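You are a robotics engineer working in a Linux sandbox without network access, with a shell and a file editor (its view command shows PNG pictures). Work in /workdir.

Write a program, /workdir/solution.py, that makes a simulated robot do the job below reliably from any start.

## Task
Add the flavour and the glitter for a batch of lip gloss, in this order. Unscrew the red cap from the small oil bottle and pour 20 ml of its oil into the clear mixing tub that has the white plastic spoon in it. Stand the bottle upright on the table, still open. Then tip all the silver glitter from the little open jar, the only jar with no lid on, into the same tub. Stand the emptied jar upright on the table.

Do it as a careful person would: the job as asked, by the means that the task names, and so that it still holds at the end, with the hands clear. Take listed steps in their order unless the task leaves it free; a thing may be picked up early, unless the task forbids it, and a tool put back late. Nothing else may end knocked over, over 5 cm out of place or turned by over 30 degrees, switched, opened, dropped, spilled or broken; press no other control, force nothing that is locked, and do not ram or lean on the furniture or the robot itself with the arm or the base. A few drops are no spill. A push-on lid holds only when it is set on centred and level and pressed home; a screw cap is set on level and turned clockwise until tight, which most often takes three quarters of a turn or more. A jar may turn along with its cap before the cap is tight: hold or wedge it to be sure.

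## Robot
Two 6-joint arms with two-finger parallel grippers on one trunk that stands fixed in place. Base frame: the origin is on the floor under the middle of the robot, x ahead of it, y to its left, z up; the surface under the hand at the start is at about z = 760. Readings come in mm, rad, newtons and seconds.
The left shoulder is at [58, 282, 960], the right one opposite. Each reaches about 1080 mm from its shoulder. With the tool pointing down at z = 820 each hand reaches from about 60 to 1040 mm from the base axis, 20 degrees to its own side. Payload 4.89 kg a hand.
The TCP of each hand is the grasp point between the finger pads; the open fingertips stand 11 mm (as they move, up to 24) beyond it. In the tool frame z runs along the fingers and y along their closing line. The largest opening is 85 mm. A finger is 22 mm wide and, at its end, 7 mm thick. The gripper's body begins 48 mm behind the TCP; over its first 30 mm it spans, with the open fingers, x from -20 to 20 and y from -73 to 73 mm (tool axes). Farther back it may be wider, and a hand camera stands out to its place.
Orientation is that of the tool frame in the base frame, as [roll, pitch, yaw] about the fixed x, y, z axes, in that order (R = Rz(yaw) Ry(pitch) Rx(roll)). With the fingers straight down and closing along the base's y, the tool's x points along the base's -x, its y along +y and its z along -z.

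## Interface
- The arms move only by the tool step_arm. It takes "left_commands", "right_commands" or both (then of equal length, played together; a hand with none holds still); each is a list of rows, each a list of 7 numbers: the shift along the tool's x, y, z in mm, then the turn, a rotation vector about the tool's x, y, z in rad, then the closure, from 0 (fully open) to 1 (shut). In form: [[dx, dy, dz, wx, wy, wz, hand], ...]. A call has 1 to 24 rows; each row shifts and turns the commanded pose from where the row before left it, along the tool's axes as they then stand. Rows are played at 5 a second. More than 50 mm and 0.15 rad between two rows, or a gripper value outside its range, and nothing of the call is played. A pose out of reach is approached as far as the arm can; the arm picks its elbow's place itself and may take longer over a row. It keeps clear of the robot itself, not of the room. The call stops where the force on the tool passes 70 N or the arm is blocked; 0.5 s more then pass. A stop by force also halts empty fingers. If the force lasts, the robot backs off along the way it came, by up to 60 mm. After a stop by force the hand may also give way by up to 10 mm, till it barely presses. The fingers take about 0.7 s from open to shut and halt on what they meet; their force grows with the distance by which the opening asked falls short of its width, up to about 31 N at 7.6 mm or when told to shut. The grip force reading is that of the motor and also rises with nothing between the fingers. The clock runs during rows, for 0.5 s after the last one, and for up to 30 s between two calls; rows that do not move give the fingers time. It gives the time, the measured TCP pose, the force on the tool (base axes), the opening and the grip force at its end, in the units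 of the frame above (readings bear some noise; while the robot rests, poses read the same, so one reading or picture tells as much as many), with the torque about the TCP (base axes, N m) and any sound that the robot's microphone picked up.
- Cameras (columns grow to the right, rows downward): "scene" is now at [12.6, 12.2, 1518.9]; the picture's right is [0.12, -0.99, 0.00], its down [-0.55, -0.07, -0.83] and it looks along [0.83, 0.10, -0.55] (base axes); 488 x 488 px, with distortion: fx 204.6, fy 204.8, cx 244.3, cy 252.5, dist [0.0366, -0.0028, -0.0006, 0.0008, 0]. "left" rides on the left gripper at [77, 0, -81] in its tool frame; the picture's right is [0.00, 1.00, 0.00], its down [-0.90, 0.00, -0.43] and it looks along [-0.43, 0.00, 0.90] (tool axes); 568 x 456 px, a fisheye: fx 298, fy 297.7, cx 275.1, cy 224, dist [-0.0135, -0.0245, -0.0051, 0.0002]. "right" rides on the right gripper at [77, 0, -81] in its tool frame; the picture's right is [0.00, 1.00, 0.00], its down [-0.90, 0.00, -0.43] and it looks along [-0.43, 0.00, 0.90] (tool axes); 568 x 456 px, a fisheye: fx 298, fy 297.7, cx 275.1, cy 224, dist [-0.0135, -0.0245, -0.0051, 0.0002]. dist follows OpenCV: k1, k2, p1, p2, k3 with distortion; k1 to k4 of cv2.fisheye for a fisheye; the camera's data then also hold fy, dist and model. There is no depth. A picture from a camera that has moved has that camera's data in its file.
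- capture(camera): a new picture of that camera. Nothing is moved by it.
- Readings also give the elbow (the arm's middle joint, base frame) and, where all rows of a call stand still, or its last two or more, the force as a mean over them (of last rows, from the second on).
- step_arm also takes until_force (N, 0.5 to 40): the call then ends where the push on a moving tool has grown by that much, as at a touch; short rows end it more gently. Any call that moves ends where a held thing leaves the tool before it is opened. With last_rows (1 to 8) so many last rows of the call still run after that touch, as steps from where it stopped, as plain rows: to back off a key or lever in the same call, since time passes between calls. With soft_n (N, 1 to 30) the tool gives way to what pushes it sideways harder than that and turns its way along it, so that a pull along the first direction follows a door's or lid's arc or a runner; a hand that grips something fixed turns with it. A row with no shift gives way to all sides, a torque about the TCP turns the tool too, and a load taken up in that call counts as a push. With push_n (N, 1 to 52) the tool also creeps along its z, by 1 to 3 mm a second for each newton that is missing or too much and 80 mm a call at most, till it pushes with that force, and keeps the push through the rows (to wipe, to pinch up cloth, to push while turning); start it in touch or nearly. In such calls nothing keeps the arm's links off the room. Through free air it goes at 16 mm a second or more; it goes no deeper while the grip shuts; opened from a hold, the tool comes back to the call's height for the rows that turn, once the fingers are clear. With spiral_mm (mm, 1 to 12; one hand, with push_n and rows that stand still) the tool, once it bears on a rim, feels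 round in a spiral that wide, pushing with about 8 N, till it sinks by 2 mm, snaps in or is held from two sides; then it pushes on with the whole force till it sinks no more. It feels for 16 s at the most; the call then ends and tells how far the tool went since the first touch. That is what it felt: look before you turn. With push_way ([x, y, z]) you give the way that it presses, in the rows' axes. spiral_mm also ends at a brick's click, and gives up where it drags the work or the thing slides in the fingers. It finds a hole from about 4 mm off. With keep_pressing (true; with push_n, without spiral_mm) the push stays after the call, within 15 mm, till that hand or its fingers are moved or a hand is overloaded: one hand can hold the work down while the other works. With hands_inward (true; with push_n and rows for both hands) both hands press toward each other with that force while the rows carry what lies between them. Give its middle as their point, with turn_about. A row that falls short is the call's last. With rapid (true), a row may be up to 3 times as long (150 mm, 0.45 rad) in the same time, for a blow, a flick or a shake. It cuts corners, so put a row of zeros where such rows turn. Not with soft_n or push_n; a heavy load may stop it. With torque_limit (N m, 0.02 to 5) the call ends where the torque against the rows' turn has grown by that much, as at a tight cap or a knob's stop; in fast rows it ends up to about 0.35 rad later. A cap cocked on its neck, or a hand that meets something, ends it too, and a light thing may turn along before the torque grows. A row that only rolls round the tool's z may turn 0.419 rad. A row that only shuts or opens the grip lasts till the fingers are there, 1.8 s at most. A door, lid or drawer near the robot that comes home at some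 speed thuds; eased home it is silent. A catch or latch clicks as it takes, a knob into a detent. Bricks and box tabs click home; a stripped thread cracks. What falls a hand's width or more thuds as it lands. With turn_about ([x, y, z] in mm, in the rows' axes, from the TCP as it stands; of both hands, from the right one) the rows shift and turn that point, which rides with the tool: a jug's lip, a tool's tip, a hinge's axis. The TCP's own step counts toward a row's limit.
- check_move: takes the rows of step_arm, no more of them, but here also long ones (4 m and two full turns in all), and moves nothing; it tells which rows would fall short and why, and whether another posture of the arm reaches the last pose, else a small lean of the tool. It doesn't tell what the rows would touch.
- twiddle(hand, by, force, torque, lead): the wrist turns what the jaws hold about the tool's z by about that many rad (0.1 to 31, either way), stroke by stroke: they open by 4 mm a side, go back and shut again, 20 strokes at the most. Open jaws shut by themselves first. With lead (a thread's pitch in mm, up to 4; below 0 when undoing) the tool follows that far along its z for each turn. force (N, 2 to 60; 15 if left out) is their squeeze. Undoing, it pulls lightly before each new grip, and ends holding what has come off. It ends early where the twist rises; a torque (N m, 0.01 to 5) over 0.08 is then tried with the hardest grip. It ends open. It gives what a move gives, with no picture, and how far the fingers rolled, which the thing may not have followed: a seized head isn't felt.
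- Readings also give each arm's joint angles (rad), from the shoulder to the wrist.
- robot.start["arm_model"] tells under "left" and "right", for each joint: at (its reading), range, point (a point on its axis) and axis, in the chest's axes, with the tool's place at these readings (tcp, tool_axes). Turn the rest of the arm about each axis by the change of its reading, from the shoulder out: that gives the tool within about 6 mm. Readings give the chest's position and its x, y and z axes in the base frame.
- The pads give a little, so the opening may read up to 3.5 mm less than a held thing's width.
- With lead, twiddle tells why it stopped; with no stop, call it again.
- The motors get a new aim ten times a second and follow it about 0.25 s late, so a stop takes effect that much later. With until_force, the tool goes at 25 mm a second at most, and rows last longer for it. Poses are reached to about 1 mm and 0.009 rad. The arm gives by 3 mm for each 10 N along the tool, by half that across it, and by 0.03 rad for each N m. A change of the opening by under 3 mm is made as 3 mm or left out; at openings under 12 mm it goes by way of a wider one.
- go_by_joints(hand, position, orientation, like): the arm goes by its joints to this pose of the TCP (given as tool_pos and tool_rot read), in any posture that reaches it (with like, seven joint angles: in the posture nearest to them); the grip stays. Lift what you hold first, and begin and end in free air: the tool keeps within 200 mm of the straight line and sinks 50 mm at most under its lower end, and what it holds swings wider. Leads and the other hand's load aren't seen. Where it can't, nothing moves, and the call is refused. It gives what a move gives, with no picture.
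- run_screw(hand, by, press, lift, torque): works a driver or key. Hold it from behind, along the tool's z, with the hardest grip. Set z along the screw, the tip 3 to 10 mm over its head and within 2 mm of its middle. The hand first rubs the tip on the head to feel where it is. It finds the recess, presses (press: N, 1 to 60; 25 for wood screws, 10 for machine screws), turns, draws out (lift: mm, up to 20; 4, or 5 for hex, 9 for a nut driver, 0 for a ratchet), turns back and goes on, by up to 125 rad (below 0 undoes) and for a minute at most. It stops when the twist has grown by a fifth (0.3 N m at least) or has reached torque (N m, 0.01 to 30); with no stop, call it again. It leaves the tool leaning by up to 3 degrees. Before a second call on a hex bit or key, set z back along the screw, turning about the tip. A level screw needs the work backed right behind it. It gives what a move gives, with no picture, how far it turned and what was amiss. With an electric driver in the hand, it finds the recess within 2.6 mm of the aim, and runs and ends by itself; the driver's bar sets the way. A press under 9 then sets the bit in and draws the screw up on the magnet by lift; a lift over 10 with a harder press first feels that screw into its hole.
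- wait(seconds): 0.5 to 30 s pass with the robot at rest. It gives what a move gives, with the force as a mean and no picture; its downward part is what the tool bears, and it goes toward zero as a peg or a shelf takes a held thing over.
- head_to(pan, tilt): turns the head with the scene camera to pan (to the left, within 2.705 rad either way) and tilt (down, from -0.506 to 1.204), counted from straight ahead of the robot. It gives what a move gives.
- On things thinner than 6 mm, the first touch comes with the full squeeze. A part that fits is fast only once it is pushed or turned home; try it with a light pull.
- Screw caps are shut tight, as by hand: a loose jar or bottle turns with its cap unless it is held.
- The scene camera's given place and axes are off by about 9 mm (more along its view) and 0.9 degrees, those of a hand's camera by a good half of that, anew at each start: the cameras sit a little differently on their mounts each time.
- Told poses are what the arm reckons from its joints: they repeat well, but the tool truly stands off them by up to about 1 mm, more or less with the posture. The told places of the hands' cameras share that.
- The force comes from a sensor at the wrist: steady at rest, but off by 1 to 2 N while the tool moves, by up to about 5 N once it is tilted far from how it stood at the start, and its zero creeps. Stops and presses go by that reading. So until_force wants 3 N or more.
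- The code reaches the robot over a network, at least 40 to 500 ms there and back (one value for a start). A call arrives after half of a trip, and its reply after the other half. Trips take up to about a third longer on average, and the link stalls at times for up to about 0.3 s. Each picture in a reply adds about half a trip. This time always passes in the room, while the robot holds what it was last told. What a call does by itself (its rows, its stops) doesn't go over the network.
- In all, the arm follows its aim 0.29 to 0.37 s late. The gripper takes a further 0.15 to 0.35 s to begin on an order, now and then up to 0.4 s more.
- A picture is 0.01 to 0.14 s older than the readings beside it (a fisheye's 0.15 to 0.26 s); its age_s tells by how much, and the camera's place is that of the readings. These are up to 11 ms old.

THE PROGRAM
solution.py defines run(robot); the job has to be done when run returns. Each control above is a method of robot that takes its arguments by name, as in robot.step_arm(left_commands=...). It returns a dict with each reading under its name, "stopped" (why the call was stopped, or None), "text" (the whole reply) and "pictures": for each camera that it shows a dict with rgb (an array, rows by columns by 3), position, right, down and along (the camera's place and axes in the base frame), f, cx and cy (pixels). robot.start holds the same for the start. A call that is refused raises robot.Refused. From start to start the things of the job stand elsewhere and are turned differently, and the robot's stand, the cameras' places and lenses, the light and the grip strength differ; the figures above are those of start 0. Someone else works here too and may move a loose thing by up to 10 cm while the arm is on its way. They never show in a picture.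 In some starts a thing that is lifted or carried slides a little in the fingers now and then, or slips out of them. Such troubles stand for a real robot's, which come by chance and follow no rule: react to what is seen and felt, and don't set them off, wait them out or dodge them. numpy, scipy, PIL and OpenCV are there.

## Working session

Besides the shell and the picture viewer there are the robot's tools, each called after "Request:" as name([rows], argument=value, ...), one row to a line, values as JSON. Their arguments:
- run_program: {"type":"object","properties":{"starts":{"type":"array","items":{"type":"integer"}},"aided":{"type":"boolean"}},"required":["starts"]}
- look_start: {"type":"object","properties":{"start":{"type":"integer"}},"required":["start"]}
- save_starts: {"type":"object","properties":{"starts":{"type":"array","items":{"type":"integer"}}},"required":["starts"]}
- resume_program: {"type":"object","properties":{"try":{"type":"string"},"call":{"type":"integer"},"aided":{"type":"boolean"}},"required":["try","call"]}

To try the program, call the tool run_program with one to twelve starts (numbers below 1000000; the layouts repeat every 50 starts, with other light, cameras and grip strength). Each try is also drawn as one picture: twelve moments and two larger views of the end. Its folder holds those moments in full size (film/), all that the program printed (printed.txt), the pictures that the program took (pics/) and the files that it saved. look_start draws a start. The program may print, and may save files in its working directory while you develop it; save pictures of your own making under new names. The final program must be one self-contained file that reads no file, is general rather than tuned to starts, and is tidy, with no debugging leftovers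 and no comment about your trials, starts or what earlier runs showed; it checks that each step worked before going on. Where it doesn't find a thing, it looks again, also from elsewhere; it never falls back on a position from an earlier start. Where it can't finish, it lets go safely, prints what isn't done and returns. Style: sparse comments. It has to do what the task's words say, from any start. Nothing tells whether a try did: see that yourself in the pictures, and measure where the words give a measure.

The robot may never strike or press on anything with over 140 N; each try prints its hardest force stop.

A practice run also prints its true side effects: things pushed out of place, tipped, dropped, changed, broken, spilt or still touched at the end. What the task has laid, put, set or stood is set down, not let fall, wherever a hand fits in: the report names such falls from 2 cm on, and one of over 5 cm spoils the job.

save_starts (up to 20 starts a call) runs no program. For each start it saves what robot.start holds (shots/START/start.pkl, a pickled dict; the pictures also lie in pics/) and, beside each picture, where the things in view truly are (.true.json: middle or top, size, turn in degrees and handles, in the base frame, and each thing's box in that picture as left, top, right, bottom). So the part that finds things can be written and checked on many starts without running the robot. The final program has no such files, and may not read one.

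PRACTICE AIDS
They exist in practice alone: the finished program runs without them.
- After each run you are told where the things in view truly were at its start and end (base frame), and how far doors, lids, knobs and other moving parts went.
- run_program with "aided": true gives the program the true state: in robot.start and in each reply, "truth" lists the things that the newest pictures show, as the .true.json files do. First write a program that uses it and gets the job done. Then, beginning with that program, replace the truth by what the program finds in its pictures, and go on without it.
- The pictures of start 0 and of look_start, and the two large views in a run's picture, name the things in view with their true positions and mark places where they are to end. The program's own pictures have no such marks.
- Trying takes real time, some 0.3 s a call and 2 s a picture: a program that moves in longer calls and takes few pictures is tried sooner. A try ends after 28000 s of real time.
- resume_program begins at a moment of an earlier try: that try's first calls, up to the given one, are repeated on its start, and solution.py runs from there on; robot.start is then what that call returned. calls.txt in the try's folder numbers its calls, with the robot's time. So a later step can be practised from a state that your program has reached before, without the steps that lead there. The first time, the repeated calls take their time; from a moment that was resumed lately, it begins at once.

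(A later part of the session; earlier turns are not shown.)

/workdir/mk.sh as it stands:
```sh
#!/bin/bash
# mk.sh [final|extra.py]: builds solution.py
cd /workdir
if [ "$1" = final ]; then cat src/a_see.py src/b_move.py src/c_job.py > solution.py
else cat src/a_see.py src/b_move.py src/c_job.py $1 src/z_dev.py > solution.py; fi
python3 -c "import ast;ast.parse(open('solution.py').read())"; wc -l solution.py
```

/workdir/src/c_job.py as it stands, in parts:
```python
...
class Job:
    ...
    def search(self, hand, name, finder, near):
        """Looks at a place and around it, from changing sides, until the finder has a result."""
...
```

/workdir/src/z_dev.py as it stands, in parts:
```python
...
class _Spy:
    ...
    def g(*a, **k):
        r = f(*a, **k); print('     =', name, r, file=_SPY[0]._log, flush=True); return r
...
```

Request:
run_program(starts=[5224,7001,7103,7206,7308,7412,7517,7620,7723,7826,7927,8029], aided=false)

```text
start 5224: the program ran to its end; ended at 257 s after 172 calls; force stops 0; side effects: none; picture: runs/028_start5224/film.png
truly, at the start (base frame, mm): cherry oil bottle middle [672.0, -82.0, 806.0], turned -178.0 degrees; mixing tub middle [910.0, 0.0, 799.0], turned -76.0 degrees; work table top [925.0, -50.0, 760.0], turned -90.0 degrees; glitter jar middle [590.0, 13.0, 776.0], turned -94.0 degrees; lid middle [672.0, -82.0, 849.0], turned -178.0 degrees; kitchen scale tare button middle [824.0, 355.0, 779.0], slid to -0.0 (shut 0.0, open 2.0)
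truly, at the end (base frame, mm): cherry oil bottle middle [652.0, 278.0, 806.0], turned 151.0 degrees; mixing tub middle [910.0, 0.0, 799.0], turned -76.0 degrees; work table top [925.0, -50.0, 760.0], turned -90.0 degrees; glitter jar middle [580.0, 69.0, 776.0], turned -90.0 degrees; lid middle [650.0, -350.0, 764.0], turned -90.0 degrees; kitchen scale tare button middle [824.0, 355.0, 779.0], slid to -0.0 (shut 0.0, open 2.0); pigment pouch middle [861.0, -431.0, 763.0], turned -86.0 degrees; pigment pouch middle [858.0, -538.0, 763.0], turned -93.0 degrees; glitter jar middle [830.0, 650.0, 776.0], turned -87.0 degrees; kitchen scale middle [910.0, 410.0, 769.0], turned -90.0 degrees; red pouch zip middle [902.0, -428.0, 763.0], turned to -0.0 degrees (shut 0.0, open 70.0)
truly, parts that move: kitchen scale tare button slides from 0 (shut) to 2 (open) mm: -0 at the start, -0 to -0 on the way, -0 at the end; blue pouch zip turns from 0 (shut) to 70 (open) degrees: -0 at the start, -0 to -0 on the way, -0 at the end; red pouch zip turns from 0 (shut) to 70 (open) degrees: -0 at the start, -0 to -0 on the way, -0 at the end; purple pouch zip turns from 0 (shut) to 70 (open) degrees: -0 at the start, -0 to -0 on the way, -0 at the end; alcohol spray trigger turns from 0 (shut) to 20 (open) degrees: -0 at the start, -0 to -0 on the way, -0 at the end; oil pump slides from 0 (shut) to 13 (open) mm: -0 at the start, -0 to -0 on the way, -0 at the end
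Oil poured: 19 g by the scale, about 21 ml.
Done.
t 256.7 weights 51 32 tilt 92.61290322580646

start 7001: the program ran to its end; ended at 283 s after 174 calls; force stops 0; side effects: none; picture: runs/028_start7001/film.png
truly, at the start (base frame, mm): cherry oil bottle middle [753.0, -6.0, 806.0], turned 82.0 degrees; mixing tub middle [910.0, 50.0, 799.0], turned -76.0 degrees; work table top [925.0, 0.0, 760.0], turned -90.0 degrees; glitter jar middle [677.0, -68.0, 776.0], turned 121.0 degrees; lid middle [753.0, -6.0, 849.0], turned 82.0 degrees; lid middle [650.0, -300.0, 764.0], turned -90.0 degrees
truly, at the end (base frame, mm): cherry oil bottle middle [652.0, 278.0, 806.0], turned 111.0 degrees; mixing tub middle [910.0, 50.0, 799.0], turned -76.0 degrees; work table top [925.0, 0.0, 760.0], turned -90.0 degrees; glitter jar middle [626.0, -88.0, 776.0], turned 123.0 degrees; lid middle [650.0, -300.0, 764.0], turned -90.0 degrees; kitchen scale tare button middle [824.0, 405.0, 779.0], slid to -0.0 (shut 0.0, open 2.0); pigment pouch middle [858.0, -488.0, 763.0], turned -93.0 degrees; pigment pouch middle [861.0, -381.0, 763.0], turned -86.0 degrees; purple pouch zip middle [900.0, -490.0, 763.0], turned to -0.0 degrees (shut 0.0, open 70.0); kitchen scale middle [910.0, 460.0, 769.0], turned -90.0 degrees
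truly, parts that move: kitchen scale tare button slides from 0 (shut) to 2 (open) mm: -0 at the start, -0 to -0 on the way, -0 at the end; blue pouch zip turns from 0 (shut) to 70 (open) degrees: -0 at the start, -0 to -0 on the way, -0 at the end; purple pouch zip turns from 0 (shut) to 70 (open) degrees: -0 at the start, -0 to -0 on the way, -0 at the end; red pouch zip turns from 0 (shut) to 70 (open) degrees: -0 at the start, -0 to -0 on the way, -0 at the end; alcohol spray trigger turns from 0 (shut) to 20 (open) degrees: -0 at the start, -0 to -0 on the way, -0 at the end; oil pump slides from 0 (shut) to 13 (open) mm: -0 at the start, -0 to -0 on the way, -0 at the end
Oil poured: 19 g by the scale, about 21 ml.
Done.
t 282.8 weights 49 30 tilt 94.05

start 7103: the program ran to its end; ended at 291 s after 172 calls; force stops 0; side effects: none; picture: runs/028_start7103/film.png
truly, at the start (base frame, mm): cherry oil bottle middle [767.0, 382.0, 806.0], turned 177.0 degrees; mixing tub middle [910.0, 50.0, 799.0], turned -76.0 degrees; work table top [925.0, 0.0, 760.0], turned -90.0 degrees; glitter jar middle [667.0, -9.0, 776.0], turned 123.0 degrees
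truly, at the end (base frame, mm): cherry oil bottle middle [649.0, 279.0, 806.0], turned 151.0 degrees; mixing tub middle [910.0, 50.0, 799.0], turned -76.0 degrees; work table top [925.0, 0.0, 760.0], turned -90.0 degrees; glitter jar middle [699.0, 38.0, 776.0], turned 124.0 degrees; lid middle [650.0, -300.0, 764.0], turned -90.0 degrees; kitchen scale tare button middle [824.0, 405.0, 779.0], slid to -0.0 (shut 0.0, open 2.0); pigment pouch middle [858.0, -488.0, 763.0], turned -93.0 degrees; pigment pouch middle [861.0, -381.0, 763.0], turned -86.0 degrees; kitchen scale middle [910.0, 460.0, 769.0], turned -90.0 degrees; purple pouch zip middle [900.0, -490.0, 763.0], turned to -0.0 degrees (shut 0.0, open 70.0); red pouch zip middle [902.0, -378.0, 763.0], turned to -0.0 degrees (shut 0.0, open 70.0)
truly, parts that move: kitchen scale tare button slides from 0 (shut) to 2 (open) mm: -0 at the start, -0 to -0 on the way, -0 at the end; blue pouch zip turns from 0 (shut) to 70 (open) degrees: -0 at the start, -0 to -0 on the way, -0 at the end; purple pouch zip turns from 0 (shut) to 70 (open) degrees: -0 at the start, -0 to -0 on the way, -0 at the end; red pouch zip turns from 0 (shut) to 70 (open) degrees: -0 at the start, -0 to -0 on the way, -0 at the end; alcohol spray trigger turns from 0 (shut) to 20 (open) degrees: -0 at the start, -0 to -0 on the way, -0 at the end; oil pump slides from 0 (shut) to 13 (open) mm: -0 at the start, -0 to -0 on the way, -0 at the end
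Oil poured: 20 g by the scale, about 22 ml.
Done.
t 291.1 weights 52 32 tilt 91.96774193548387

start 7206: the program ran to its end; ended at 297 s after 196 calls; force stops 0; side effects: none; picture: runs/028_start7206/film.png
truly, at the start (base frame, mm): cherry oil bottle middle [801.0, -38.0, 806.0], turned 178.0 degrees; mixing tub middle [960.0, 0.0, 799.0], turned -76.0 degrees; work table top [975.0, -50.0, 760.0], turned -90.0 degrees; glitter jar middle [741.0, 28.0, 776.0], turned 156.0 degrees; lid middle [801.0, -38.0, 849.0], turned 178.0 degrees
truly, at the end (base frame, mm): cherry oil bottle middle [653.0, 278.0, 806.0], turned 157.0 degrees; mixing tub middle [960.0, 0.0, 799.0], turned -76.0 degrees; work table top [975.0, -50.0, 760.0], turned -90.0 degrees; glitter jar middle [728.0, -26.0, 776.0], turned 153.0 degrees; lid middle [700.0, -350.0, 764.0], turned -90.0 degrees; kitchen scale tare button middle [874.0, 355.0, 779.0], slid to -0.0 (shut 0.0, open 2.0); pigment pouch middle [911.0, -431.0, 763.0], turned -86.0 degrees
truly, parts that move: kitchen scale tare button slides from 0 (shut) to 2 (open) mm: -0 at the start, -0 to -0 on the way, -0 at the end; blue pouch zip turns from 0 (shut) to 70 (open) degrees: -0 at the start, -0 to -0 on the way, -0 at the end; red pouch zip turns from 0 (shut) to 70 (open) degrees: -0 at the start, -0 to -0 on the way, -0 at the end; purple pouch zip turns from 0 (shut) to 70 (open) degrees: -0 at the start, -0 to -0 on the way, -0 at the end; oil pump slides from 0 (shut) to 13 (open) mm: -0 at the start, -0 to -0 on the way, -0 at the end
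Oil poured: 19 g by the scale, about 21 ml.
Done.
t 296.5 weights 50 31 tilt 93.3

start 7308: the program ran to its end; ended at 277 s after 173 calls; force stops 0; side effects: none; picture: runs/028_start7308/film.png
truly, at the start (base frame, mm): cherry oil bottle middle [770.0, 231.0, 806.0], turned -132.0 degrees; mixing tub middle [960.0, 0.0, 799.0], turned -76.0 degrees; work table top [975.0, -50.0, 760.0], turned -90.0 degrees; glitter jar middle [604.0, 13.0, 776.0], turned 78.0 degrees; lid middle [770.0, 231.0, 849.0], turned -132.0 degrees; lid middle [700.0, -350.0, 764.0], turned -90.0 degrees
truly, at the end (base frame, mm): cherry oil bottle middle [652.0, 276.0, 806.0], turned -119.0 degrees; mixing tub middle [960.0, 0.0, 799.0], turned -76.0 degrees; work table top [975.0, -50.0, 760.0], turned -90.0 degrees; glitter jar middle [624.0, -37.0, 776.0], turned 73.0 degrees; lid middle [700.0, -350.0, 764.0], turned -90.0 degrees; kitchen scale tare button middle [874.0, 355.0, 779.0], slid to -0.0 (shut 0.0, open 2.0)
truly, parts that move: kitchen scale tare button slides from 0 (shut) to 2 (open) mm: -0 at the start, -0 to -0 on the way, -0 at the end; blue pouch zip turns from 0 (shut) to 70 (open) degrees: -0 at the start, -0 to -0 on the way, -0 at the end; red pouch zip turns from 0 (shut) to 70 (open) degrees: -0 at the start, -0 to -0 on the way, -0 at the end; purple pouch zip turns from 0 (shut) to 70 (open) degrees: -0 at the start, -0 to -0 on the way, -0 at the end; oil pump slides from 0 (shut) to 13 (open) mm: -0 at the start, -0 to -0 on the way, -0 at the end
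Oil poured: 19 g by the scale, about 21 ml.
Done.
t 277.0 weights 52 33 tilt 91.96774193548387

start 7412: the program ran to its end; ended at 282 s after 172 calls; force stops 0; side effects: none; picture: runs/028_start7412/film.png
truly, at the start (base frame, mm): cherry oil bottle middle [620.0, 178.0, 806.0], turned 115.0 degrees; mixing tub middle [860.0, 0.0, 799.0], turned -76.0 degrees; work table top [875.0, -50.0, 760.0], turned -90.0 degrees; glitter jar middle [677.0, -193.0, 776.0], turned -126.0 degrees; lid middle [620.0, 178.0, 849.0], turned 115.0 degrees
truly, at the end (base frame, mm): cherry oil bottle middle [654.0, 277.0, 806.0], turned 117.0 degrees; mixing tub middle [860.0, 0.0, 799.0], turned -76.0 degrees; work table top [875.0, -50.0, 760.0], turned -90.0 degrees; glitter jar middle [699.0, -148.0, 776.0], turned -118.0 degrees; lid middle [600.0, -350.0, 764.0], turned -90.0 degrees; kitchen scale tare button middle [774.0, 355.0, 779.0], slid to -0.0 (shut 0.0, open 2.0); pigment pouch middle [811.0, -431.0, 763.0], turned -86.0 degrees; pigment pouch middle [808.0, -538.0, 763.0], turned -93.0 degrees; lid middle [780.0, 650.0, 791.0], turned -87.0 degrees; kitchen scale middle [860.0, 410.0, 769.0], turned -90.0 degrees; red pouch zip middle [853.0, -428.0, 763.0], turned to -0.0 degrees (shut 0.0, open 70.0); purple pouch zip middle [850.0, -540.0, 763.0], turned to -0.0 degrees (shut 0.0, open 70.0); lid middle [890.0, 610.0, 849.0], turned -81.0 degrees
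truly, parts that move: kitchen scale tare button slides from 0 (shut) to 2 (open) mm: -0 at the start, -0 to -0 on the way, -0 at the end; blue pouch zip turns from 0 (shut) to 70 (open) degrees: -0 at the start, -0 to -0 on the way, -0 at the end; red pouch zip turns from 0 (shut) to 70 (open) degrees: -0 at the start, -0 to -0 on the way, -0 at the end; purple pouch zip turns from 0 (shut) to 70 (open) degrees: -0 at the start, -0 to -0 on the way, -0 at the end; alcohol spray trigger turns from 0 (shut) to 20 (open) degrees: -0 at the start, -0 to -0 on the way, -0 at the end; filler lever turns from 0 (shut) to 50 (open) degrees: -0 at the start, -0 to -0 on the way, -0 at the end; oil pump slides from 0 (shut) to 13 (open) mm: -0 at the start, -0 to -0 on the way, -0 at the end
Oil poured: 19 g by the scale, about 21 ml.
Done.
t 281.9 weights 52 33 tilt 91.96774193548387

start 7517: the program ran to its end; ended at 303 s after 172 calls; force stops 0; side effects: none; picture: runs/028_start7517/film.png
truly, at the start (base frame, mm): cherry oil bottle middle [648.0, 45.0, 806.0], turned -161.0 degrees; mixing tub middle [910.0, 0.0, 799.0], turned -76.0 degrees; work table top [925.0, -50.0, 760.0], turned -90.0 degrees; glitter jar middle [717.0, -108.0, 776.0], turned 29.0 degrees; lid middle [648.0, 45.0, 849.0], turned -161.0 degrees; lid middle [650.0, -350.0, 764.0], turned -90.0 degrees
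truly, at the end (base frame, mm): cherry oil bottle middle [650.0, 278.0, 806.0], turned -152.0 degrees; mixing tub middle [910.0, 0.0, 799.0], turned -76.0 degrees; work table top [925.0, -50.0, 760.0], turned -90.0 degrees; glitter jar middle [742.0, -160.0, 776.0], turned 24.0 degrees; lid middle [650.0, -350.0, 764.0], turned -90.0 degrees; kitchen scale tare button middle [824.0, 355.0, 779.0], slid to -0.0 (shut 0.0, open 2.0); pigment pouch middle [861.0, -431.0, 763.0], turned -86.0 degrees; pigment pouch middle [858.0, -538.0, 763.0], turned -93.0 degrees; glitter jar middle [830.0, 650.0, 776.0], turned -87.0 degrees; red pouch zip middle [902.0, -428.0, 763.0], turned to -0.0 degrees (shut 0.0, open 70.0); kitchen scale middle [910.0, 410.0, 769.0], turned -90.0 degrees
truly, parts that move: kitchen scale tare button slides from 0 (shut) to 2 (open) mm: -0 at the start, -0 to -0 on the way, -0 at the end; blue pouch zip turns from 0 (shut) to 70 (open) degrees: -0 at the start, -0 to -0 on the way, -0 at the end; red pouch zip turns from 0 (shut) to 70 (open) degrees: -0 at the start, -0 to -0 on the way, -0 at the end; purple pouch zip turns from 0 (shut) to 70 (open) degrees: -0 at the start, -0 to -0 on the way, -0 at the end; alcohol spray trigger turns from 0 (shut) to 20 (open) degrees: -0 at the start, -0 to -0 on the way, -0 at the end; oil pump slides from 0 (shut) to 13 (open) mm: -0 at the start, -0 to -0 on the way, -0 at the end
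Oil poured: 18 g by the scale, about 20 ml.
Done.
t 303.3 weights 51 33 tilt 92.61290322580646

start 7620: the program ran to its end; ended at 383 s after 202 calls; force stops 0; side effects: none; picture: runs/028_start7620/film.png
truly, at the start (base frame, mm): cherry oil bottle middle [728.0, 376.0, 806.0], turned 12.0 degrees; mixing tub middle [910.0, 0.0, 799.0], turned -76.0 degrees; work table top [925.0, -50.0, 760.0], turned -90.0 degrees; glitter jar middle [733.0, -51.0, 776.0], turned -165.0 degrees; lid middle [728.0, 376.0, 849.0], turned 12.0 degrees
truly, at the end (base frame, mm): cherry oil bottle middle [651.0, 278.0, 806.0], turned 1.0 degrees; mixing tub middle [910.0, 0.0, 799.0], turned -76.0 degrees; work table top [925.0, -50.0, 760.0], turned -90.0 degrees; glitter jar middle [718.0, -114.0, 776.0], turned -171.0 degrees; lid middle [650.0, -350.0, 764.0], turned -90.0 degrees; kitchen scale tare button middle [824.0, 355.0, 779.0], slid to -0.0 (shut 0.0, open 2.0); pigment pouch middle [861.0, -431.0, 763.0], turned -86.0 degrees; pigment pouch middle [858.0, -538.0, 763.0], turned -93.0 degrees; red pouch zip middle [903.0, -428.0, 763.0], turned to -0.0 degrees (shut 0.0, open 70.0); kitchen scale middle [910.0, 410.0, 769.0], turned -90.0 degrees
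truly, parts that move: kitchen scale tare button slides from 0 (shut) to 2 (open) mm: -0 at the start, -0 to -0 on the way, -0 at the end; blue pouch zip turns from 0 (shut) to 70 (open) degrees: -0 at the start, -0 to -0 on the way, -0 at the end; red pouch zip turns from 0 (shut) to 70 (open) degrees: -0 at the start, -0 to -0 on the way, -0 at the end; purple pouch zip turns from 0 (shut) to 70 (open) degrees: -0 at the start, -0 to -0 on the way, -0 at the end; alcohol spray trigger turns from 0 (shut) to 20 (open) degrees: -0 at the start, -0 to -0 on the way, -0 at the end; oil pump slides from 0 (shut) to 13 (open) mm: -0 at the start, -0 to -0 on the way, -0 at the end
Oil poured: 18 g by the scale, about 20 ml.
Done.
t 383.1 weights 52 34 tilt 91.96774193548387

start 7723: the program ran to its end; ended at 333 s after 172 calls; force stops 0; side effects: none; picture: runs/028_start7723/film.png
truly, at the start (base frame, mm): cherry oil bottle middle [626.0, 363.0, 806.0], turned 179.0 degrees; mixing tub middle [960.0, 0.0, 799.0], turned -76.0 degrees; work table top [975.0, -50.0, 760.0], turned -90.0 degrees; glitter jar middle [626.0, -236.0, 776.0], turned 9.0 degrees; lid middle [626.0, 363.0, 849.0], turned 179.0 degrees
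truly, at the end (base frame, mm): cherry oil bottle middle [652.0, 277.0, 806.0], turned 164.0 degrees; mixing tub middle [960.0, 0.0, 799.0], turned -76.0 degrees; work table top [975.0, -50.0, 760.0], turned -90.0 degrees; glitter jar middle [644.0, -184.0, 776.0], turned 12.0 degrees; lid middle [700.0, -350.0, 764.0], turned -90.0 degrees; kitchen scale tare button middle [874.0, 355.0, 779.0], slid to -0.0 (shut 0.0, open 2.0); pigment pouch middle [911.0, -431.0, 763.0], turned -86.0 degrees
truly, parts that move: kitchen scale tare button slides from 0 (shut) to 2 (open) mm: -0 at the start, -0 to -0 on the way, -0 at the end; blue pouch zip turns from 0 (shut) to 70 (open) degrees: -0 at the start, -0 to -0 on the way, -0 at the end; red pouch zip turns from 0 (shut) to 70 (open) degrees: -0 at the start, -0 to -0 on the way, -0 at the end; purple pouch zip turns from 0 (shut) to 70 (open) degrees: -0 at the start, -0 to -0 on the way, -0 at the end; oil pump slides from 0 (shut) to 13 (open) mm: -0 at the start, -0 to -0 on the way, -0 at the end
Oil poured: 18 g by the scale, about 20 ml.
Done.
t 332.4 weights 51 33 tilt 92.61290322580646

start 7826: the program ran to its end; ended at 316 s after 172 calls; force stops 0; side effects: none; picture: runs/028_start7826/film.png
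truly, at the start (base frame, mm): cherry oil bottle middle [727.0, 300.0, 806.0], turned 88.0 degrees; mixing tub middle [910.0, 0.0, 799.0], turned -76.0 degrees; work table top [925.0, -50.0, 760.0], turned -90.0 degrees; glitter jar middle [708.0, -44.0, 776.0], turned 132.0 degrees; lid middle [727.0, 300.0, 849.0], turned 88.0 degrees
truly, at the end (base frame, mm): cherry oil bottle middle [652.0, 278.0, 806.0], turned 80.0 degrees; mixing tub middle [910.0, 0.0, 799.0], turned -76.0 degrees; work table top [925.0, -50.0, 760.0], turned -90.0 degrees; glitter jar middle [657.0, -74.0, 776.0], turned 131.0 degrees; lid middle [650.0, -350.0, 764.0], turned -90.0 degrees; kitchen scale tare button middle [824.0, 355.0, 779.0], slid to -0.0 (shut 0.0, open 2.0); pigment pouch middle [861.0, -431.0, 763.0], turned -86.0 degrees; pigment pouch middle [858.0, -538.0, 763.0], turned -93.0 degrees; lid middle [830.0, 650.0, 791.0], turned -87.0 degrees; glitter jar middle [830.0, 650.0, 776.0], turned -87.0 degrees; kitchen scale middle [910.0, 410.0, 769.0], turned -90.0 degrees; red pouch zip middle [902.0, -428.0, 763.0], turned to -0.0 degrees (shut 0.0, open 70.0)
truly, parts that move: kitchen scale tare button slides from 0 (shut) to 2 (open) mm: -0 at the start, -0 to -0 on the way, -0 at the end; blue pouch zip turns from 0 (shut) to 70 (open) degrees: -0 at the start, -0 to -0 on the way, -0 at the end; red pouch zip turns from 0 (shut) to 70 (open) degrees: -0 at the start, -0 to -0 on the way, -0 at the end; purple pouch zip turns from 0 (shut) to 70 (open) degrees: -0 at the start, -0 to -0 on the way, -0 at the end; alcohol spray trigger turns from 0 (shut) to 20 (open) degrees: -0 at the start, -0 to -0 on the way, -0 at the end; oil pump slides from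 0 (shut) to 13 (open) mm: -0 at the start, -0 to -0 on the way, -0 at the end
Oil poured: 18 g by the scale, about 20 ml.
Done.
t 315.7 weights 52 34 tilt 91.96774193548387

start 7927: the program ran to its end; ended at 278 s after 172 calls; force stops 0; side effects: none; picture: runs/028_start7927/film.png
truly, at the start (base frame, mm): cherry oil bottle middle [694.0, 336.0, 806.0], turned 10.0 degrees; mixing tub middle [960.0, -50.0, 799.0], turned -76.0 degrees; work table top [975.0, -100.0, 760.0], turned -90.0 degrees; glitter jar middle [673.0, 14.0, 776.0], turned -23.0 degrees; lid middle [694.0, 336.0, 849.0], turned 10.0 degrees
truly, at the end (base frame, mm): cherry oil bottle middle [652.0, 277.0, 806.0], turned 0.0 degrees; mixing tub middle [960.0, -50.0, 799.0], turned -76.0 degrees; work table top [975.0, -100.0, 760.0], turned -90.0 degrees; glitter jar middle [653.0, 61.0, 776.0], turned -18.0 degrees; lid middle [700.0, -400.0, 764.0], turned -90.0 degrees; kitchen scale tare button middle [874.0, 305.0, 779.0], slid to -0.0 (shut 0.0, open 2.0); lid middle [880.0, 600.0, 791.0], turned -87.0 degrees
truly, parts that move: kitchen scale tare button slides from 0 (shut) to 2 (open) mm: -0 at the start, -0 to -0 on the way, -0 at the end; blue pouch zip turns from 0 (shut) to 70 (open) degrees: -0 at the start, -0 to -0 on the way, -0 at the end; red pouch zip turns from 0 (shut) to 70 (open) degrees: -0 at the start, -0 to -0 on the way, -0 at the end; oil pump slides from 0 (shut) to 13 (open) mm: -0 at the start, -0 to -0 on the way, -0 at the end; purple pouch zip turns from 0 (shut) to 70 (open) degrees: -0 at the start, -0 to -0 on the way, -0 at the end
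Oil poured: 20 g by the scale, about 22 ml.
Done.
t 278.0 weights 52 32 tilt 91.96774193548387

start 8029: the program ran to its end; ended at 298 s after 172 calls; force stops 0; side effects: none; picture: runs/028_start8029/film.png
truly, at the start (base frame, mm): cherry oil bottle middle [706.0, 93.0, 806.0], turned -45.0 degrees; mixing tub middle [860.0, 50.0, 799.0], turned -76.0 degrees; work table top [875.0, 0.0, 760.0], turned -90.0 degrees; glitter jar middle [630.0, -39.0, 776.0], turned -67.0 degrees; lid middle [706.0, 93.0, 849.0], turned -45.0 degrees; kitchen scale tare button middle [774.0, 405.0, 779.0], slid to -0.0 (shut 0.0, open 2.0); plastic spoon middle [863.0, 81.0, 805.0], turned -137.0 degrees
truly, at the end (base frame, mm): cherry oil bottle middle [652.0, 278.0, 806.0], turned -47.0 degrees; mixing tub middle [860.0, 50.0, 799.0], turned -76.0 degrees; work table top [875.0, 0.0, 760.0], turned -90.0 degrees; glitter jar middle [659.0, -91.0, 776.0], turned -72.0 degrees; lid middle [600.0, -300.0, 764.0], turned -90.0 degrees; kitchen scale tare button middle [774.0, 405.0, 779.0], slid to -0.0 (shut 0.0, open 2.0); pigment pouch middle [808.0, -488.0, 763.0], turned -93.0 degrees; pigment pouch middle [811.0, -381.0, 763.0], turned -86.0 degrees; kitchen scale middle [860.0, 460.0, 769.0], turned -90.0 degrees; purple pouch zip middle [850.0, -490.0, 763.0], turned to -0.0 degrees (shut 0.0, open 70.0); red pouch zip middle [852.0, -378.0, 763.0], turned to -0.0 degrees (shut 0.0, open 70.0); mini spatula middle [780.0, -657.0, 763.0], turned -95.0 degrees; lid middle [567.0, 98.0, 767.0], turned -16.0 degrees; lid middle [890.0, 660.0, 849.0], turned -81.0 degrees
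truly, parts that move: kitchen scale tare button slides from 0 (shut) to 2 (open) mm: -0 at the start, -0 to -0 on the way, -0 at the end; blue pouch zip turns from 0 (shut) to 70 (open) degrees: -0 at the start, -0 to -0 on the way, -0 at the end; purple pouch zip turns from 0 (shut) to 70 (open) degrees: -0 at the start, -0 to -0 on the way, -0 at the end; red pouch zip turns from 0 (shut) to 70 (open) degrees: -0 at the start, -0 to -0 on the way, -0 at the end; alcohol spray trigger turns from 0 (shut) to 20 (open) degrees: -0 at the start, -0 to -0 on the way, -0 at the end; filler lever turns from 0 (shut) to 50 (open) degrees: -0 at the start, -0 to -0 on the way, -0 at the end; oil pump slides from 0 (shut) to 13 (open) mm: -0 at the start, -0 to -0 on the way, -0 at the end
Oil poured: 18 g by the scale, about 20 ml.
Done.
t 298.3 weights 52 34 tilt 91.96774193548387
```

```bash
cd /workdir && diff -r src bak/028 && echo same && grep -n "#" src/[abc]*.py && (python3 -m pyflakes solution.py 2>/dev/null | head) ; sed -n 1,5p solution.py
```

```text
same
src/a_see.py:16:# Heights are counted from the thing's foot.
src/a_see.py:28:# The scale's digits, in cells of 1.5 mm.
src/a_see.py:31:..+###-. ..+##+.. .-####+. .-####-. ....##+. .+#####. .+####-. -######- .-####+. .-####-.
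src/a_see.py:32:.+#--##. .+#+#+.. .+#--##- .##--##. ...+##+. .##-.... -#+.-#+. .----##. .##--##- .+#--##-
src/a_see.py:33:.##..+#- .-.-#+.. .+-..+#- .+-..+#- ..-#+#+. .#+..... -#-..... ....-#-. .##..+#- .##..-#+
src/a_see.py:34:-#+..-#- ...-#+.. .....##- ....-#+. ..#+-#+. .##+#+-. +####+-. ....#+.. .+#+-##. .##..-#+
src/a_see.py:35:-#+..-#- ...-#+.. ....+#+. ...###.. .+#.-#+. .##++##- +##-+#+. ...+#-.. .-####-. .+#+-##+
src/a_see.py:36:-#+..-#- ...-#+.. ..-##+.. ...--##. -#-.-#+. .....+#+ +#-..##. ...##... .##--+#- .-+####+
src/a_see.py:37:-##..+#- ...-#+.. .-##-... .--..-#+ +######+ .....-#+ +#-..##. ..-#+... +#+..-#+ .....-#-
src/a_see.py:38:.+#-.##. ...-#+.. .+#+.--. -##..+#+ -+--+##- -##..+#- -##--#+. ..+#-... -##..+#+ .+#-.+#-
src/a_see.py:39:.-####+. .+#####+ -######+ .+#####. ....-#+. .+####+. .-####-. ..+#-... .+#####. .-####+.
src/a_see.py:74:# ---------------------------------------------------------------- seeing
src/a_see.py:334:    cells = np.array([[[".-+#".index(mark) for mark in cell] for cell in line.split()]
src/b_move.py:3:# ---------------------------------------------------------------- moving
src/b_move.py:5:# Joint angles, without the fixed third one, with the hand's camera above and below the fingers.
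src/c_job.py:3:# ---------------------------------------------------------------- the job
src/c_job.py:6:# The open bottle's weight once the oil has stopped running at a tilt.
src/c_job.py:60:    # Finding things
src/c_job.py:165:    # Taking and standing things
src/c_job.py:245:        if thing is self.bottle and hand.width < thing.width - 5:  # caught by its neck
src/c_job.py:306:    # The cap
src/c_job.py:385:    # Pouring
"""Pours 20 ml of oil, measured on the kitchen scale, and then the glitter into the mixing tub.

Lengths are in mm, named angles (azimuth, pitch, tilt) in degrees, rotation vectors in rad.
"""
from contextlib import suppress
```

```bash
cd /workdir && python3 - <<'EOF'
import glob,re,numpy as np
def v(l):
    m=re.search(r'\[\s*([-\d.]+),?\s+([-\d.]+)',l); return np.array([float(m[1]),float(m[2])]) if m else None
for d in sorted(glob.glob('runs/02[5-8]_*')):
    L=open(d+'/log.txt').read().splitlines(); where=''; seen={}
    for l in L:
        if 'PIC' in l: where=l
        m=re.match(r'\s+= (find_\w+) ',l)
        if m and v(l) is not None: seen.setdefault(m[1],[]).append((where,v(l)))
    out=[]
    c=[p for w,p in seen['find_cap'] if 'survey>calibrate' in w]; g=[p for w,p in seen['find_cap'] if 'close_in' in w]
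    if np.linalg.norm(c[0]-g[0])>15: out.append(('cap',c[0],g[0]))
    c=[p for w,p in seen['find_jar'] if 'survey' in w]; g=[p for w,p in seen['find_jar'] if 'close_in' in w]
    if g and np.linalg.norm(c[-1]-g[0])>15: out.append(('jar',c[-1],g[0]))
    for k in ('find_tub','find_display'):
        t=np.array([p for w,p in seen[k]])
        if np.ptp(t,axis=0).max()>18: out.append((k,t.round().tolist()))
    if out: print(d,out)
EOF
grep -E "search|close_in>move n[0-9]+ .*8[45][0-9]\.[0-9]\] w8" runs/028_start7620/log.txt | cut -c1-120 | head -12; grep -c "take>stand>touch" runs/028_start*/log.txt | grep -v ":0"
```

```text
runs/025_start1262 [('jar', array([805.233, 713.497]), array([ 677.118, -194.177]))]
2.6 l survey>search>look_at>travel n6 [699.9, 387.5, 1020.5] w85.2 F[0.1, 1.3, 0.1] 
  PIC 1 left survey>search>look_at {}
6.7 r survey>search>look_at>travel n8 [766.2, -67.3, 1069.8] w85.2 F[-0.9, 0.5, 1.1] 
  PIC 2 right survey>search>look_at {}
14.6 r survey>search>look_at>travel n5 [596.9, -131.6, 1019.1] w85.2 F[-0.2, 0.8, 0.7] 
  PIC 3 right survey>search>look_at {}
runs/028_start7206/log.txt:1
runs/028_start7620/log.txt:2Traceback (most recent call last):
  File "<stdin>", line 16, in <module>
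KeyError: 'find_display'
```

```bash
cd /workdir && cat > t33.py <<'EOF'
import glob,re,sys,numpy as np
def v(l):
    m=re.search(r'\[\s*([-\d.]+)[,\s]+([-\d.]+)',l); return np.array([float(m[1]),float(m[2])]) if m else None
for d in sorted(glob.glob(sys.argv[1])):
    L=open(d+'/log.txt').read().splitlines(); where=''; seen={}
    for l in L:
        if 'PIC' in l: where=l
        m=re.match(r'\s+= (find_\w+) ',l)
        if m and v(l) is not None: seen.setdefault(m[1],[]).append((where,v(l)))
    out=[]
    c=[p for w,p in seen['find_cap'] if 'survey>calibrate' in w]; g=[p for w,p in seen['find_cap'] if 'close_in' in w]
    if np.linalg.norm(c[0]-g[0])>15: out.append(('cap',c[0],g[0]))
    c=[p for w,p in seen['find_jar'] if 'survey' in w]; g=[p for w,p in seen['find_jar'] if 'close_in' in w]
    if g and np.linalg.norm(c[-1]-g[0])>15: out.append(('jar',c[-1],g[0]))
    for k in ('find_tub','find_display'):
        t=np.array([p for w,p in seen[k]])
        if np.ptp(t,axis=0).max()>18: out.append((k,t.round().tolist()))
    if out: print(d,out)
EOF
python3 t33.py 'runs/02[5-8]_*'; head -22 runs/025_start1262/log.txt | cut -c1-140; grep -m1 -A12 "pour_glitter" runs/025_start1262/log.txt | cut -c1-140
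```

```text
runs/026_start3916 [('find_display', [[870.0, 363.0], [899.0, 260.0]])]
runs/028_start8029 [('jar', array([613.244, -46.584]), array([627.595, -36.283]))]
2.0 l survey>search>look_at>travel n6 [700.1, 387.5, 1020.0] w85.1 F[-0.1, 2.1, 0.0] 
  PIC 1 left survey>search>look_at {}
     = find_display (array([782.  , 407.75, 778.  ]), 0.0)
4.6 r survey>search>look_at>travel n7 [765.9, -66.8, 1069.2] w85.1 F[1.2, -0.4, -1.2] 
  PIC 2 right survey>search>look_at {}
     = find_tub [858.  -8. 830.]
     = find_jar (array([ 675.661, -190.95 ,  760.   ]), 0.9950599074363708)
     = find_jar (array([ 671.419, -200.344,  760.   ]), 0.9830515058711171)
     = find_jar (array([850.995, -95.321, 760.   ]), 0.4562855027616024)
     = find_jar (array([805.233, 713.497, 760.   ]), 0.4948929101228714)
13.7 r survey>search>look_at>travel n7 [534.6, -243.5, 1018.7] w85.1 F[1.6, -0.3, -1.6] 
  PIC 3 right survey>search>look_at {}
     = find_jar (array([ 673.28 , -201.937,  760.   ]), 0.966134287416935)
17.2 r survey>park>travel n5 [560.8, -430.8, 1050.6] w85.1 F[1.2, -0.7, -1.2] 
     = find_cap (array([625.376, 173.879, 845.758]), 1.0)
     = find_cap (array([619.54 , 170.58 , 845.117]), 1.0)
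     = find_cap (array([629.711, 177.613, 848.888]), 1.0)
     = find_cap (array([628.515, 176.483, 845.679]), 0.984375)
     = find_cap (array([622.469, 163.527, 848.183]), 1.0)
19.9 l survey>calibrate>sight_cap>travel n8 [584.2, 191.5, 977.1] w85.1 F[-0.1, 1.2, 0.4] 
  PIC 4 left survey>calibrate>sight_cap {}
     = find_cap (array([626.092, 177.777, 849.804]), 1.0)
226.4 r pour_glitter>come_over_tub>take>grasp>close_in>travel n7 [550.8, -245.3, 846.3] w85.1 F[1.3, -0.6, -2.1] 
  PIC 43 right pour_glitter>come_over_tub>take>grasp>close_in {}
     = find_jar (array([ 677.118, -194.177,  760.   ]), 0.936956238001585)
228.6 r pour_glitter>come_over_tub>take>grasp>close_in>move n4 [630.2, -210.6, 803.2] w85.1 F[0.3, -0.6, -2.6] 
  PIC 44 right pour_glitter>come_over_tub>take>grasp>close_in {}
     = find_jar (array([ 677.506, -194.689,  760.   ]), 0.982092959806323)
230.1 r pour_glitter>come_over_tub>take>grasp>close_in>move n2 [672.5, -197.1, 782.1] w85.1 F[0.6, -0.3, -2.5] 
  PIC 45 right pour_glitter>come_over_tub>take>grasp>close_in {}
     = find_jar (array([ 676.98 , -194.791,  760.   ]), 0.9121713973581791)
232.9 r pour_glitter>come_over_tub>take>grasp>grip n1 [672.9, -197.0, 782.4] w40.7 F[1.1, -0.6, -3.1] 
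234.5 r pour_glitter>come_over_tub>take>move n4 [672.6, -196.6, 812.4] w40.7 F[1.2, -0.2, -3.3] 
  PIC 46 right pour_glitter>come_over_tub>take>check_hold {}
     = fit_held (array([ 676.723, -196.101,  815.075]), array([ 0.001, -0.004,  1.   ]))
```

```bash
cd /workdir && ./mk.sh final && grep -nE "_Spy|pickle|open\(|truth|log\.txt" solution.py; tail -22 solution.py; cp solution.py bak/final_029.py
```

```text
1170 solution.py
                print(f"While letting go: {trouble}.")


def run(robot):
    job = Job(robot)
    steps = [("find the things", job.survey), ("unscrew the cap", job.uncap), ("pour 20 ml of oil", job.pour_oil),
             ("stand the bottle on the table", job.stand_bottle), ("tip in the glitter", job.pour_glitter),
             ("stand the jar on the table", job.stand_jar)]
    slips = 0
    while steps:
        try:
            steps[0][1]()
            steps.pop(0)
        except Exception as trouble:
            slips += 1
            if isinstance(trouble, Slipped) and slips <= 8:
                print(f"Trying again: {trouble}.")
                continue
            print(f"Stopped: {trouble}. Not done: {', '.join(name for name, _ in steps)}.")
            job.let_go()
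            return
    print("Done.")
```

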